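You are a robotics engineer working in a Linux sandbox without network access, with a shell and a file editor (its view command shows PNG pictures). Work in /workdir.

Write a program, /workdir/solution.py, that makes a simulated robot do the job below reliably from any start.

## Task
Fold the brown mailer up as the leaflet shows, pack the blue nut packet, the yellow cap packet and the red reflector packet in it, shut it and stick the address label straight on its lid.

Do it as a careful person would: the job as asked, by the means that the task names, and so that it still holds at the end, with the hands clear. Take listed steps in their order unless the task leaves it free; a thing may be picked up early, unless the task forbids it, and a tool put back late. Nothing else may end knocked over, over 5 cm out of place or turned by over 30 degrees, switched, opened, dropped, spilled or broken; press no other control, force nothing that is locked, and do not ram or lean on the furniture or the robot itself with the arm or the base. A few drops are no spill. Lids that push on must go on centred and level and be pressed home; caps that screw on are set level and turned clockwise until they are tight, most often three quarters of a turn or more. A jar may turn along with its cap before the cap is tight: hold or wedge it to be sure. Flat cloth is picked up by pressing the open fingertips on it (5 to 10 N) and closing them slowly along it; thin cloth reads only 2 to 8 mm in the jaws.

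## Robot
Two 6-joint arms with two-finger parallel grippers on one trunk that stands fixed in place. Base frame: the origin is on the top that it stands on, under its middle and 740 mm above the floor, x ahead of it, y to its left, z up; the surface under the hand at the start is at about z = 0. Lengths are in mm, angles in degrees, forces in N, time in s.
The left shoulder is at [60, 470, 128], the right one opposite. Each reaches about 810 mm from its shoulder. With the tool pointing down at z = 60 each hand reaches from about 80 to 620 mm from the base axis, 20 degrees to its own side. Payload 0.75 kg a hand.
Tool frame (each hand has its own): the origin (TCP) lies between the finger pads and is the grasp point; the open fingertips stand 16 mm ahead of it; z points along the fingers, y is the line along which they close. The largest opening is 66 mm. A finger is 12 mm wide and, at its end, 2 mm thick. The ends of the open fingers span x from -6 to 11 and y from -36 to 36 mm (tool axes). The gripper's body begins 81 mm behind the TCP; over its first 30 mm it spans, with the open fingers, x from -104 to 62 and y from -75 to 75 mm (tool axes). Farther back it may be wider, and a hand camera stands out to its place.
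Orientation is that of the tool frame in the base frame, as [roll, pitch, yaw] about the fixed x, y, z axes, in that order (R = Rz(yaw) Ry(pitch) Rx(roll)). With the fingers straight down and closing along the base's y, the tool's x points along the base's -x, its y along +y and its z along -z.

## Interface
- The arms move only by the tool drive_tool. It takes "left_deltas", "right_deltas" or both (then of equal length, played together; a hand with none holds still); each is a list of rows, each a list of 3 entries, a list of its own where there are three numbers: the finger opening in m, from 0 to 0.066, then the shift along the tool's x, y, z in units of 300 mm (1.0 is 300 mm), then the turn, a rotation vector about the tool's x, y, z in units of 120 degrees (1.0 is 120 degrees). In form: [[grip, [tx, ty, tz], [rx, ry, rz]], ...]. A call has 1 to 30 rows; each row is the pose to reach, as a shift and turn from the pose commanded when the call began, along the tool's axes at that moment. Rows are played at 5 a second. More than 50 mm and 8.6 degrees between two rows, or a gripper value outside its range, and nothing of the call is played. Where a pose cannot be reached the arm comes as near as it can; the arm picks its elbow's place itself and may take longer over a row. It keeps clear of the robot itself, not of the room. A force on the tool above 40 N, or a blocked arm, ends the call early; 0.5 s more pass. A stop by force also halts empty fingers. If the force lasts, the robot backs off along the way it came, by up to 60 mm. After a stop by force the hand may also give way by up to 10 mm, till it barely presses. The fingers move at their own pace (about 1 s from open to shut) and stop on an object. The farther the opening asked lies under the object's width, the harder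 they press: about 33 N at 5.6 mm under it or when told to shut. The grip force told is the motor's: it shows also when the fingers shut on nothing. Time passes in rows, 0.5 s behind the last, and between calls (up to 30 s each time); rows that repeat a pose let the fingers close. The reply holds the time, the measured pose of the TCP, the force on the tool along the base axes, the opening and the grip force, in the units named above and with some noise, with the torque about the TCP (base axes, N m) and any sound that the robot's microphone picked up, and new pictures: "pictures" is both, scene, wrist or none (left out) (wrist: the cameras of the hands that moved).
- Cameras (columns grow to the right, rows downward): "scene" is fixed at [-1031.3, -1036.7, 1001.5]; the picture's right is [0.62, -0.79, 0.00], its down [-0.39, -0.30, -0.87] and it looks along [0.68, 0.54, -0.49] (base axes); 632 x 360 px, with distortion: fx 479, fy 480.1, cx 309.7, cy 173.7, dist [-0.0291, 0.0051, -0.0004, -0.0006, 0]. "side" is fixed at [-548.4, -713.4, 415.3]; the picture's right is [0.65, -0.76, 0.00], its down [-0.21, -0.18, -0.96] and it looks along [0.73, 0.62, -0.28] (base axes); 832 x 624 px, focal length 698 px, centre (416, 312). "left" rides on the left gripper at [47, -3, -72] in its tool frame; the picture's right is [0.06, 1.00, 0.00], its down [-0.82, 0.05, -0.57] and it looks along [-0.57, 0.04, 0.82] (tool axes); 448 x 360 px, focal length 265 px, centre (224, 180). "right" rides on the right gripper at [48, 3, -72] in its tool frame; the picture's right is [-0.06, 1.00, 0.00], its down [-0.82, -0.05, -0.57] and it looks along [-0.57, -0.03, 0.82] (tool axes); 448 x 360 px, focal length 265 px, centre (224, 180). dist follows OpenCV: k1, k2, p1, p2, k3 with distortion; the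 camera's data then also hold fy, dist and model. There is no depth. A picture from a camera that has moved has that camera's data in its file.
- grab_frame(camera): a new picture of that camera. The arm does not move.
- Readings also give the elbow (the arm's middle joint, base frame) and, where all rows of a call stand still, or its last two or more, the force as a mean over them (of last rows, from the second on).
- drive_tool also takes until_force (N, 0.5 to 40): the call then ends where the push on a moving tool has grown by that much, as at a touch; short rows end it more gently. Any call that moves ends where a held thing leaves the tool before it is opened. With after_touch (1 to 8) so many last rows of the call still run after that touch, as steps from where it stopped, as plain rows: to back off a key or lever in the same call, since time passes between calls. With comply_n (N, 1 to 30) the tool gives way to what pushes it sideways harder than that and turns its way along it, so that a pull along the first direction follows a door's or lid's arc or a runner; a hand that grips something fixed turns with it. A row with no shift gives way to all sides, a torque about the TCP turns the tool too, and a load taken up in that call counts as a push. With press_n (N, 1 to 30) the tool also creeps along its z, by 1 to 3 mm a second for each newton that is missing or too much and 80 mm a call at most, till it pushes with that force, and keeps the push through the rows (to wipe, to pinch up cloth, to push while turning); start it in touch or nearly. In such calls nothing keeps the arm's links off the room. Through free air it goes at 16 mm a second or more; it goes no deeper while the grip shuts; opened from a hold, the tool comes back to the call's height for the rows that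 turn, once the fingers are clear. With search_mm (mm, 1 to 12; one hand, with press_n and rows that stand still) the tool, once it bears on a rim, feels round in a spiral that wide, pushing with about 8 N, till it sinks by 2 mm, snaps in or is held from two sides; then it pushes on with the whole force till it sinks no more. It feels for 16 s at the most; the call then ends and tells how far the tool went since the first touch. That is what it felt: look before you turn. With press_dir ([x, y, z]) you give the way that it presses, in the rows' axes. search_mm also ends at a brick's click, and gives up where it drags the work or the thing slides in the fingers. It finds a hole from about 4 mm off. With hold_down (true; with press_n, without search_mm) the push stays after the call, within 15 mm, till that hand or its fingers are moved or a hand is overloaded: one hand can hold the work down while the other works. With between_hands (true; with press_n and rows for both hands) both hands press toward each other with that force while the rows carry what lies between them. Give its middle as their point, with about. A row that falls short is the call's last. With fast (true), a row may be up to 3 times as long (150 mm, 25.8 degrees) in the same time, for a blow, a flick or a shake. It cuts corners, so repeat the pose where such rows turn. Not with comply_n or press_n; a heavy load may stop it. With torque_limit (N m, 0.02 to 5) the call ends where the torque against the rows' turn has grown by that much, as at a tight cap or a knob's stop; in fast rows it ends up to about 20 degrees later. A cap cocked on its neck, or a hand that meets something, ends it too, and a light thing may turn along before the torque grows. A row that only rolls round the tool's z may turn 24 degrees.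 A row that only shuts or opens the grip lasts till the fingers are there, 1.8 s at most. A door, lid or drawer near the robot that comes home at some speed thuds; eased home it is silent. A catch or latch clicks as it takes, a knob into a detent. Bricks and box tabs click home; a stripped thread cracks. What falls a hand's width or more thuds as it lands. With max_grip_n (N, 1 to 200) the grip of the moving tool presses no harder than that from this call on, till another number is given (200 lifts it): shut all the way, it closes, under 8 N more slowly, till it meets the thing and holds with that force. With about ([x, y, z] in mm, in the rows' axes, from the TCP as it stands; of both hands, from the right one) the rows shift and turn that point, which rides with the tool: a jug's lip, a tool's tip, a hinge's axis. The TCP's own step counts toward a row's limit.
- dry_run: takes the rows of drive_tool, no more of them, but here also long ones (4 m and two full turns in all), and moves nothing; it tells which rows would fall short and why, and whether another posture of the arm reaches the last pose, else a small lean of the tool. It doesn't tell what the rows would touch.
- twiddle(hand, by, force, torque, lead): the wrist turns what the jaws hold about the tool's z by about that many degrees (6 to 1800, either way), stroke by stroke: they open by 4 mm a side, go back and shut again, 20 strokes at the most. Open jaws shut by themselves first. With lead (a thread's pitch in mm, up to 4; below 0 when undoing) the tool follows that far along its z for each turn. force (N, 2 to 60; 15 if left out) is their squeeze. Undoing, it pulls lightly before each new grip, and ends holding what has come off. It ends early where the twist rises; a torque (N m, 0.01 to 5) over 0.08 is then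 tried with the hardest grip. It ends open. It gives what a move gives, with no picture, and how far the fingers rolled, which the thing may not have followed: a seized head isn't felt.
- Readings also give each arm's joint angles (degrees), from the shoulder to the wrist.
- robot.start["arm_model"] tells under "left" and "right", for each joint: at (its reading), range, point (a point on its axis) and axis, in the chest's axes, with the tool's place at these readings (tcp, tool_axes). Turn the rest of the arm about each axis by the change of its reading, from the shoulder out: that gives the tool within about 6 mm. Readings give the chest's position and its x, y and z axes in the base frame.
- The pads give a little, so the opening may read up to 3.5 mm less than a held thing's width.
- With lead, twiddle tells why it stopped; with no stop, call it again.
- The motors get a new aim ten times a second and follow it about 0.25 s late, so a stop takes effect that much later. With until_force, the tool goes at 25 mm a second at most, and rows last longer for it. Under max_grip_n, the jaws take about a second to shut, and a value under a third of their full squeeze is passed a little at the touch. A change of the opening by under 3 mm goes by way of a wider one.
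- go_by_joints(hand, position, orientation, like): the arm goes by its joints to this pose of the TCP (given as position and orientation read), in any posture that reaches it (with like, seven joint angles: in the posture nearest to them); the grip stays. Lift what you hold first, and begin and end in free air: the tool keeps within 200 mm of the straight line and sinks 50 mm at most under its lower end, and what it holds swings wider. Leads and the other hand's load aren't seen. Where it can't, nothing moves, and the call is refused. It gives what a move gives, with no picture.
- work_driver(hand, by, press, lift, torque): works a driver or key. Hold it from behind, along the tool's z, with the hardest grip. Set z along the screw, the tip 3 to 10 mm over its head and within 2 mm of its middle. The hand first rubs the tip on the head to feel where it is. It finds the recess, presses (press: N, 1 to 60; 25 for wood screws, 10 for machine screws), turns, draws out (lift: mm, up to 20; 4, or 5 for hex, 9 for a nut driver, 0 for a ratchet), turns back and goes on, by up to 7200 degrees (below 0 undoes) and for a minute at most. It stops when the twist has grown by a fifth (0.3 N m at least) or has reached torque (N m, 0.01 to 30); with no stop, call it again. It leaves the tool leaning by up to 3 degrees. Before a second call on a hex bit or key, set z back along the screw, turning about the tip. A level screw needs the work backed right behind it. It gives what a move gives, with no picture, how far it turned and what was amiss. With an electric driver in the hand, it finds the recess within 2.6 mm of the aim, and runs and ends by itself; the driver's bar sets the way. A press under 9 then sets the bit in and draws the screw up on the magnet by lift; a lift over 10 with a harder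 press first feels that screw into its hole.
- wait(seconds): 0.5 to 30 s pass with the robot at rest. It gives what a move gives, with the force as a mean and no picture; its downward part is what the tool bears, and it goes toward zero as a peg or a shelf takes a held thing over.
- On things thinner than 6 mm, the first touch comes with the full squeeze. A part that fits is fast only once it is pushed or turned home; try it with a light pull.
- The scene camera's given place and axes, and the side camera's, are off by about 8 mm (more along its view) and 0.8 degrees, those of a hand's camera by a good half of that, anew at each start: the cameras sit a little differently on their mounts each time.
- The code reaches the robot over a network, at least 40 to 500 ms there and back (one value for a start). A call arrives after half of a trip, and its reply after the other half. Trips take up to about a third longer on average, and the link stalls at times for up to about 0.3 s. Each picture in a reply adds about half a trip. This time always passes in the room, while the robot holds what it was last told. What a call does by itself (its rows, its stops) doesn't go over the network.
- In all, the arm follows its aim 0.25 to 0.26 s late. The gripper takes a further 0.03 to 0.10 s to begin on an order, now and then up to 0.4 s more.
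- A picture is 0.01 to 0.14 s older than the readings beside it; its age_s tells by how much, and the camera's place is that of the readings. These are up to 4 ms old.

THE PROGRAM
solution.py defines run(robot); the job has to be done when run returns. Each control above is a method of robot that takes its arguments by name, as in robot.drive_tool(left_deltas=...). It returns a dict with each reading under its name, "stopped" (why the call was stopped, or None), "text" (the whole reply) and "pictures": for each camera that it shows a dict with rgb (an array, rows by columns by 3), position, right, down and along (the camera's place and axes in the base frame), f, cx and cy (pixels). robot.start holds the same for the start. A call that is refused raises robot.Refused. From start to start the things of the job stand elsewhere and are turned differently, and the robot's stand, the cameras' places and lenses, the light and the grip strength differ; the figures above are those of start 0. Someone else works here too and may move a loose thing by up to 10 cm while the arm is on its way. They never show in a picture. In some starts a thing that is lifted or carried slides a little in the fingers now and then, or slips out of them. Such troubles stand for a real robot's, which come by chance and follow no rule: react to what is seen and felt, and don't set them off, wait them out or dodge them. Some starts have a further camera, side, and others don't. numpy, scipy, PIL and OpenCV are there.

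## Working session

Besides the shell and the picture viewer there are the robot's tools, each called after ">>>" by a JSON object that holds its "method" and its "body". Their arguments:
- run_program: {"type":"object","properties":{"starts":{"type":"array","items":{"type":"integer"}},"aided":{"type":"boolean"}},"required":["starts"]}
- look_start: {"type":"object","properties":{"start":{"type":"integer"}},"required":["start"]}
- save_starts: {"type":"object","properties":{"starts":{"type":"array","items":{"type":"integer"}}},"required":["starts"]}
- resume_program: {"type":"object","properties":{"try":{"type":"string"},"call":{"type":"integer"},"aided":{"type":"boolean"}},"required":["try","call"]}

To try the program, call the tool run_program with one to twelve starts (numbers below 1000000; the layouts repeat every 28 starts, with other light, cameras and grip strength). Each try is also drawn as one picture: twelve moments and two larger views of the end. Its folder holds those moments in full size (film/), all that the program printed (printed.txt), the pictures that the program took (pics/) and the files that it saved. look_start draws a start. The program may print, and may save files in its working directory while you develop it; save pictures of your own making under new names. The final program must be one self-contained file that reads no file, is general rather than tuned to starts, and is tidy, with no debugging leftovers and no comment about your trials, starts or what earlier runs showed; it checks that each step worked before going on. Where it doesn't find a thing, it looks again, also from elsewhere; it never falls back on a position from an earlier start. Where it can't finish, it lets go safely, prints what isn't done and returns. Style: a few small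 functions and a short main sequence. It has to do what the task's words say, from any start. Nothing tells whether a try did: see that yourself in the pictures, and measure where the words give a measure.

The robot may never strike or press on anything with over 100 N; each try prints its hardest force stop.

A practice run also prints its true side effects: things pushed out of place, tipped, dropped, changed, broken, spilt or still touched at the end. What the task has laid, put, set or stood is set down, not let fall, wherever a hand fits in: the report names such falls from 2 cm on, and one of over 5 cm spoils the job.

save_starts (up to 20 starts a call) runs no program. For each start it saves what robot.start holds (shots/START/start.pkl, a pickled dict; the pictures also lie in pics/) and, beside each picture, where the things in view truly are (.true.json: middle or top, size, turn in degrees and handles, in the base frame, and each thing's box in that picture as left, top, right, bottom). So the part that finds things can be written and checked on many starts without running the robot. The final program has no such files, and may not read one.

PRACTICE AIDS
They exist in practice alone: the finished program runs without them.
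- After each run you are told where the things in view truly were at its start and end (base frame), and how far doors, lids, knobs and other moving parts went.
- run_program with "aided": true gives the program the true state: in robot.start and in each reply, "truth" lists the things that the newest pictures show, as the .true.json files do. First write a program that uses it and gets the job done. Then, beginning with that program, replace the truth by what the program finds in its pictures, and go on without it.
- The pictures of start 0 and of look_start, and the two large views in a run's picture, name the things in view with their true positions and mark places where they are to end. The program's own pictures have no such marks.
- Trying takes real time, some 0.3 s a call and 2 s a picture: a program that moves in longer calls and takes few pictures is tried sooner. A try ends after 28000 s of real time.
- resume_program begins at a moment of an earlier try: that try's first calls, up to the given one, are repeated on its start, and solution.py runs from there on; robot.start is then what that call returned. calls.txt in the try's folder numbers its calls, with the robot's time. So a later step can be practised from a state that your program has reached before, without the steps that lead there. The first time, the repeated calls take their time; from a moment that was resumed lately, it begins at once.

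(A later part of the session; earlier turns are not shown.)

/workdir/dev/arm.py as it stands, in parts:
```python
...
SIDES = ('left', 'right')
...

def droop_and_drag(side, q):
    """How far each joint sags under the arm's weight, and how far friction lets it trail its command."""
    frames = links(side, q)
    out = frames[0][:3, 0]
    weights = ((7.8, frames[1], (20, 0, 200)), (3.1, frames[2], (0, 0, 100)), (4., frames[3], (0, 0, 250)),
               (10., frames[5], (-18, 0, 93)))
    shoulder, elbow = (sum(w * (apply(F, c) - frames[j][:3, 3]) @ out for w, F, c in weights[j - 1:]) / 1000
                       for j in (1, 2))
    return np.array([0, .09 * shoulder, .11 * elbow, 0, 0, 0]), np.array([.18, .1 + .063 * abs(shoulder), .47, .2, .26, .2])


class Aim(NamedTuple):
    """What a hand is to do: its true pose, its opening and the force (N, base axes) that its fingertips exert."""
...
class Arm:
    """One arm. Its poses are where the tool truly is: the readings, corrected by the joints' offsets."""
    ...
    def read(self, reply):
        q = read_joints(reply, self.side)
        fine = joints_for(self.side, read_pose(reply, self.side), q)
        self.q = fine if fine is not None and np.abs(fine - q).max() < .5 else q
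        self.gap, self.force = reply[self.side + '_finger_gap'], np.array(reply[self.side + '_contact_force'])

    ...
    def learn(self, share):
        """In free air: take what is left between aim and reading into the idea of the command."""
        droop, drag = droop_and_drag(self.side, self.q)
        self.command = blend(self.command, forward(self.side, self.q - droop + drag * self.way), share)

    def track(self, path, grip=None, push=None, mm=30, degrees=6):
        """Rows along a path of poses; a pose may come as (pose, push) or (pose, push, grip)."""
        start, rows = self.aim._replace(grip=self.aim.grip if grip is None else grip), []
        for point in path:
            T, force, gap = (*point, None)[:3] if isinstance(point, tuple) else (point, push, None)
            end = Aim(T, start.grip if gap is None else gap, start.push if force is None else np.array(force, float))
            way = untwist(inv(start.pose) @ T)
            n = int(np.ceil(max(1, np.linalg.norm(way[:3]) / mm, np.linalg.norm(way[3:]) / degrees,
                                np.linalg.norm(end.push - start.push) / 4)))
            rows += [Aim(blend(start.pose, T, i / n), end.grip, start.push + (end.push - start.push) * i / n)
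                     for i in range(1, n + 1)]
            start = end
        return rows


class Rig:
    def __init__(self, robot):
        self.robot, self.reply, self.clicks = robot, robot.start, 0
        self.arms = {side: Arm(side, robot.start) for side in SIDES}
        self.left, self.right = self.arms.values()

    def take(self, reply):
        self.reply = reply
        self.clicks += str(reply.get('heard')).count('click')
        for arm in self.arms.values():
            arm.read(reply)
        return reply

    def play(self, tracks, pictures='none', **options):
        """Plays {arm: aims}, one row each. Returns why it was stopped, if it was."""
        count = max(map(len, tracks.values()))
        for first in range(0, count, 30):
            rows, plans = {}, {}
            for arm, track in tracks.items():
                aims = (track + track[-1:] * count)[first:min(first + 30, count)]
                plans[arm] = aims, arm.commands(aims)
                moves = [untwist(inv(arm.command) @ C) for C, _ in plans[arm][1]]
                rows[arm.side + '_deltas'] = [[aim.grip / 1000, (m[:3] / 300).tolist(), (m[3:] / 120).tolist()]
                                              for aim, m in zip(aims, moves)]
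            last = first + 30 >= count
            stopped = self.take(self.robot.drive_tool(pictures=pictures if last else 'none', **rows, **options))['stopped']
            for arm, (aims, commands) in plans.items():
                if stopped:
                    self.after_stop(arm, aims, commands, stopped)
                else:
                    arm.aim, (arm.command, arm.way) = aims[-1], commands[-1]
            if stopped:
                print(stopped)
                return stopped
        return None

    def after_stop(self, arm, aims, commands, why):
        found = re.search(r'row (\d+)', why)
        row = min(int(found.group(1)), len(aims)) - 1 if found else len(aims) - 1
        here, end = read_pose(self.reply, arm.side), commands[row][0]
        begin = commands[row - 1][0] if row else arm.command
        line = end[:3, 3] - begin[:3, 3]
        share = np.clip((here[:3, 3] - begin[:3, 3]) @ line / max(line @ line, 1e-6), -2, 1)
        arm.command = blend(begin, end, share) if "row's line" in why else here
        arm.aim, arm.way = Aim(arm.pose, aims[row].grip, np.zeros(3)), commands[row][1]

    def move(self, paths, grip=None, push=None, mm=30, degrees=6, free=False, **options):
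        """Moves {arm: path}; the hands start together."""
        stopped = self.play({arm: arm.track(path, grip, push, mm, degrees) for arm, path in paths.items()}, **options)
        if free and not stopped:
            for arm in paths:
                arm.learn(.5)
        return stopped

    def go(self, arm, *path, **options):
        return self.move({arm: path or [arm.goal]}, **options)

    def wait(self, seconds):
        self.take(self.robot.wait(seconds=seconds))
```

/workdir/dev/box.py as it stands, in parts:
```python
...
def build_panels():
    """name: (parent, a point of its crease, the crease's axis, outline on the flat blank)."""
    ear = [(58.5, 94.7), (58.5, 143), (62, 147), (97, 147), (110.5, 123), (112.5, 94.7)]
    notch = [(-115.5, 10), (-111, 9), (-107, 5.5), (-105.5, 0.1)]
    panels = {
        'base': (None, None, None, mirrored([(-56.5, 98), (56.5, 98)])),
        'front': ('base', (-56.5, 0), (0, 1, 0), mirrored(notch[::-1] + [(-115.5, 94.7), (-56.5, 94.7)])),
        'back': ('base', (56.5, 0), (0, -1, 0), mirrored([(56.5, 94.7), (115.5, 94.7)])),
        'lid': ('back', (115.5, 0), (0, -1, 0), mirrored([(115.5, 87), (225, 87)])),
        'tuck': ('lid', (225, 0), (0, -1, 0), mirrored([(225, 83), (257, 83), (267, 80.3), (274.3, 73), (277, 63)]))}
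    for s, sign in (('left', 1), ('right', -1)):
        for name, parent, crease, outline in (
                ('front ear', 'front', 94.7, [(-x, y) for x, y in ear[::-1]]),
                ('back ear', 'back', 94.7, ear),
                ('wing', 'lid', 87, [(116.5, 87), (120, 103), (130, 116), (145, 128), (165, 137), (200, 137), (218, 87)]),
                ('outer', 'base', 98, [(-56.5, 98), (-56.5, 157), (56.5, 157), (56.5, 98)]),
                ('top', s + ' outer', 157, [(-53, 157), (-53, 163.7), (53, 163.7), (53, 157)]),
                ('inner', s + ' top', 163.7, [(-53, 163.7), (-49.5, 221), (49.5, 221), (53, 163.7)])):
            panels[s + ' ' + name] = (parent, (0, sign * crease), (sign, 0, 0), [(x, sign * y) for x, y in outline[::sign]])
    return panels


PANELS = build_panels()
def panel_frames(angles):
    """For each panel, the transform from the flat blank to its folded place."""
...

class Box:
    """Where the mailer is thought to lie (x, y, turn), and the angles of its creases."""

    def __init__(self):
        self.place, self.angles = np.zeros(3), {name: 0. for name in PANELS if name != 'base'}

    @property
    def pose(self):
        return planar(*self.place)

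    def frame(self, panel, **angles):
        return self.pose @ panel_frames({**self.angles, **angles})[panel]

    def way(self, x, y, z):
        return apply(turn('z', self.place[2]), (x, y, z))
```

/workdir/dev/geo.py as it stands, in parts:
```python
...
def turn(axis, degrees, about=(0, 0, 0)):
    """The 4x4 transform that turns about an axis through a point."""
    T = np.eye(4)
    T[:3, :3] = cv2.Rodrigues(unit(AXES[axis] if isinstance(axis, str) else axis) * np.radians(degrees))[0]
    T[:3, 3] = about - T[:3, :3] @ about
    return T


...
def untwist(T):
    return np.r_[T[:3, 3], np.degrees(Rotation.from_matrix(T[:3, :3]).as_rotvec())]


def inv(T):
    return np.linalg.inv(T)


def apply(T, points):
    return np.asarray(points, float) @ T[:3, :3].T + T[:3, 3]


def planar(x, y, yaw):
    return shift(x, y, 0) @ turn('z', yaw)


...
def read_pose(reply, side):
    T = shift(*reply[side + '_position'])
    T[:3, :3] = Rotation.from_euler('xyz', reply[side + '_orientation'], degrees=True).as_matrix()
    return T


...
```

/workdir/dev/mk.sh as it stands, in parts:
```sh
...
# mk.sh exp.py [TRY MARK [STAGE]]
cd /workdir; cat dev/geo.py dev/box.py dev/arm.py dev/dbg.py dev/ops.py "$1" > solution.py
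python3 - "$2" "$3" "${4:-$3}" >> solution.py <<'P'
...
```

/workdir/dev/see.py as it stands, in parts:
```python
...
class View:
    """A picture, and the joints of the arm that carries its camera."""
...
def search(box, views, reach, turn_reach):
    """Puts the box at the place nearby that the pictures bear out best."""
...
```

```bash
cd /workdir; python3 - <<'E'
import re
s=open('dev/box.py').read()
s=s.replace("'front ear'","'front_ear'").replace("'back ear'","'back_ear'").replace("s + ' outer'","s + '_outer'").replace("s + ' top'","s + '_top'").replace("s + ' ' + name","s + '_' + name")
a=s.index('class Box:')
s=s[:a]+'''class Box:
    """Where the mailer is thought to lie (x, y, turn), its creases' angles, and how unsure those are."""

    def __init__(self):
        self.place, self.angles = np.zeros(3), {name: 0. for name in PANELS if name != 'base'}
        self.unsure, self.locked = {}, set()

    @property
    def pose(self):
        return planar(*self.place)

    def frame(self, panel, **angles):
        return self.pose @ panel_frames({**self.angles, **angles})[panel]

    def way(self, x, y, z):
        """A direction given in the mailer's axes."""
        return apply(turn('z', self.place[2]), (x, y, z))

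    def expect(self, unsure, **angles):
        self.angles.update(angles)
        self.unsure.update(dict.fromkeys(angles, unsure))
'''
open('dev/box.py','w').write(s)

s=open('dev/arm.py').read()
a=s.index('class Rig:')
s=s[:a]+'''class Rig:
    """Both arms, and the calls that move them."""

    def __init__(self, robot):
        self.robot, self.clicks = robot, 0
        self.arms = self.left, self.right = [Arm(side, robot.start) for side in SIDES]

    def other(self, arm):
        return self.arms[arm is self.left]

    def take(self, reply):
        self.clicks += str(reply.get('heard')).count('click')
        for arm in self.arms:
            arm.read(reply)
        return reply

    def view(self, arm=None):
        """A new picture from this arm's camera, or from the scene camera."""
        camera = arm.side if arm else 'scene'
        return View(self.take(self.robot.grab_frame(camera=camera))['pictures'][camera], arm)

    def play(self, tracks, **options):
        """Plays {arm: aims}, a row for each aim."""
        count = max(map(len, tracks.values()))
        for first in range(0, count, 30):
            rows, plans = {}, {}
            for arm, track in tracks.items():
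                aims = (track + track[-1:] * count)[first:min(first + 30, count)]
                plans[arm] = aims, arm.commands(aims)
                moves = [untwist(inv(arm.command) @ C) for C, _ in plans[arm][1]]
                rows[arm.side + '_deltas'] = [[aim.grip / 1000, (m[:3] / 300).tolist(), (m[3:] / 120).tolist()]
                                              for aim, m in zip(aims, moves)]
            reply = self.take(self.robot.drive_tool(pictures='none', **rows, **options))
            for arm, (aims, commands) in plans.items():
                if reply['stopped']:
                    arm.halt(reply, aims)
                else:
                    arm.aim, (arm.command, arm.way) = aims[-1], commands[-1]
            if reply['stopped']:
                raise Stopped(reply['stopped'])

    def move(self, paths, grip=None, push=None, mm=30, degrees=6, free=False, **options):
        """Moves {arm: path}; the hands start together. With free, they end in free air."""
        self.play({arm: arm.track(path, grip, push, mm, degrees) for arm, path in paths.items()}, **options)
        for arm in paths if free else ():
            arm.learn(.5)

    def go(self, arm, *path, **options):
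        self.move({arm: path or [arm.goal]}, **options)

    def grip(self, arm, gap, rows=5, **options):
        self.go(arm, *[arm.goal] * rows, grip=gap, **options)
'''
s=s.replace('''def droop_and_drag(''','''class Stopped(Trouble):
    """The robot has ended a move early."""


def droop_and_drag(''',1)
s=s.replace('''    def track(self''','''    def halt(self, reply, aims):
        """After a stop, the command is the measured pose."""
        row = re.search(r'row (\\d+)', reply['stopped'])
        grip = aims[min(int(row.group(1)), len(aims)) - 1 if row else -1].grip
        self.command, self.way, self.aim = read_pose(reply, self.side), np.zeros(6), Aim(self.pose, grip, np.zeros(3))

    def track(self''')
open('dev/arm.py','w').write(s)
E
grep -h "stopped in\|blocked" runs/*/printed.txt | cut -c1-260 | sed 's/row [0-9]*/row N/' | sort | uniq -c | sort -rn | head -12; cat runs/045_start0/calls.txt | tail -4 | cut -c1-300; python3 - <<'E'
import pickle
L=pickle.load(open('/workdir/runs/004_start0/log.pkl','rb')); print(L[5]['text'])
E
for n in 0 4 7 9 11 20; do python3 - <<E
import json,glob
T={t['name']:t for f in glob.glob('/workdir/shots/$n/pics/*.true.json') for t in json.load(open(f))['things']}
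print([(k[:6],t['centre'],t['size'],t['yaw']) for k,t in T.items() if 'packet' in k or 'label' in k or 'board' in k])
E
done
```

```text
      4 stopped in row N (left hand): the force on the tool passed its limit at 46 N (the readings are from after the stop); the commanded pose is now the measured one
      3 stopped in row N (left hand): the force on the tool passed its limit at 44 N (the readings are from after the stop); the commanded pose is now the measured one
      3 stopped in row N (left hand): the force on the tool passed its limit at 40 N (the readings are from after the stop); the commanded pose is now the measured one
      2 stopped in row N (left hand): the held thing left the tool; the commanded pose is now the measured one
      2 stopped in row N (left hand): the force on the tool passed its limit at 41 N (the readings are from after the stop); the commanded pose is now the measured one
      2 stopped in row N (left hand): the force on the tool passed its limit at 40 N (the readings are from after the stop) (hand on the other arm); the commanded pose is now the measured one
      2 stopped in row N (left hand): the force on the tool changed by as much as was asked; the commanded pose now lies on the row's line, as far along as the tool got
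      1 stopped in row N (right hand): the force on the tool passed its limit at 64 N (the readings are from after the stop); the commanded pose is now the measured one
      1 stopped in row N (right hand): the force on the tool passed its limit at 46 N (the readings are from after the stop); the commanded pose is now the measured one
      1 stopped in row N (right hand): the force on the tool passed its limit at 44 N (the readings are from after the stop); the commanded pose is now the measured one
      1 stopped in row N (right hand): the force on the tool changed by as much as was asked; the commanded pose now lies on the row's line, as far along as the tool got
      1 stopped in row N (left hand): the force on the tool passed its limit at 58 N (the readings are from after the stop); the commanded pose is now the measured one
310 769.4 s drive_tool
311 771.4 s drive_tool
312 771.8 s grab_frame
313 772.3 s grab_frame
clock: 13.0
left_position: [229.8, 179.5, 149.7]
left_orientation: [-150.4, -29.9, 166.6]
left_contact_force: [-2.2, 2.1, 0.7]
left_torque: [0.01, 0.07, -0.04]
left_finger_gap: 66.0
left_gripper_force: 0.1
left_joint angles: [37.8, 3.4, 0.0, 110.9, 39.4, 82.2, 21.0]
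left_elbow: [121.2, 423.0, 424.2]
right_position: [300.7, -469.9, 298.5]
right_orientation: [-180.0, -0.1, 179.8]
right_contact_force: [1.2, 0.1, 0.8]
right_torque: [-0.02, -0.01, -0.01]
right_finger_gap: 66.0
right_gripper_force: 0.2
right_joint angles: [0.0, -20.8, 0.0, 97.6, 0.0, 103.3, 0.2]
right_elbow: [8.8, -469.9, 430.2]
left joints allow a turn about the tool's z of: [190.0, -150.0]
chest position: [-0.1, 0.2, 127.9]
chest axes: [[1.0, 0.0, 0.0], [0.0, 1.0, 0.0], [0.0, 0.0, 1.0]]
[('blue n', [17.0, -185.0, 20.0], [70.0, 45.0, 16.0], 3.0), ('yellow', [28.0, -265.0, 20.0], [80.0, 46.0, 16.0], 7.0), ('red re', [120.0, -217.0, 20.0], [75.0, 40.0, 16.0], -83.0), ('addres', [217.0, -209.0, 87.0], [56.0, 80.0, 0.0], -85.0), ('label ', [260.0, -206.0, 49.0], [120.0, 118.0, 75.0], -85.0)]
[('blue n', [33.0, -176.0, 20.0], [70.0, 45.0, 16.0], -4.0), ('yellow', [35.0, -256.0, 20.0], [80.0, 46.0, 16.0], 0.0), ('red re', [132.0, -219.0, 20.0], [75.0, 40.0, 16.0], -90.0), ('addres', [230.0, -222.0, 87.0], [56.0, 80.0, 0.0], -92.0), ('label ', [272.0, -224.0, 49.0], [120.0, 118.0, 75.0], -92.0)]
[('blue n', [31.0, -175.0, 20.0], [70.0, 45.0, 16.0], 4.0), ('yellow', [45.0, -254.0, 20.0], [80.0, 46.0, 16.0], 8.0), ('red re', [135.0, -204.0, 20.0], [75.0, 40.0, 16.0], -82.0), ('addres', [232.0, -193.0, 87.0], [56.0, 80.0, 0.0], -84.0), ('label ', [275.0, -188.0, 49.0], [120.0, 118.0, 75.0], -84.0), ('spares', [165.0, -200.0, 6.0], [170.0, 360.0, 12.0], -84.0)]
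[('blue n', [53.0, -115.0, 20.0], [70.0, 45.0, 16.0], -3.0), ('yellow', [56.0, -195.0, 20.0], [80.0, 46.0, 16.0], 1.0), ('red re', [152.0, -158.0, 20.0], [75.0, 40.0, 16.0], -89.0), ('addres', [250.0, -160.0, 87.0], [56.0, 80.0, 0.0], -91.0), ('label ', [293.0, -162.0, 49.0], [120.0, 118.0, 75.0], -91.0), ('spares', [182.0, -159.0, 6.0], [170.0, 360.0, 12.0], -91.0)]
[('blue n', [49.0, -169.0, 20.0], [70.0, 45.0, 16.0], -7.0), ('yellow', [47.0, -249.0, 20.0], [80.0, 46.0, 16.0], -3.0), ('red re', [145.0, -217.0, 20.0], [75.0, 40.0, 16.0], -93.0), ('addres', [243.0, -226.0, 87.0], [56.0, 80.0, 0.0], -95.0), ('label ', [286.0, -229.0, 49.0], [120.0, 118.0, 75.0], -95.0), ('spares', [175.0, -220.0, 6.0], [170.0, 360.0, 12.0], -95.0)]
[('blue n', [41.0, -117.0, 20.0], [70.0, 45.0, 16.0], -13.0), ('yellow', [32.0, -197.0, 20.0], [80.0, 46.0, 16.0], -9.0), ('red re', [132.0, -175.0, 20.0], [75.0, 40.0, 16.0], -99.0), ('addres', [229.0, -193.0, 87.0], [56.0, 80.0, 0.0], -101.0), ('label ', [271.0, -201.0, 49.0], [120.0, 118.0, 75.0], -101.0), ('spares', [162.0, -181.0, 6.0], [170.0, 360.0, 12.0], -101.0)]
```

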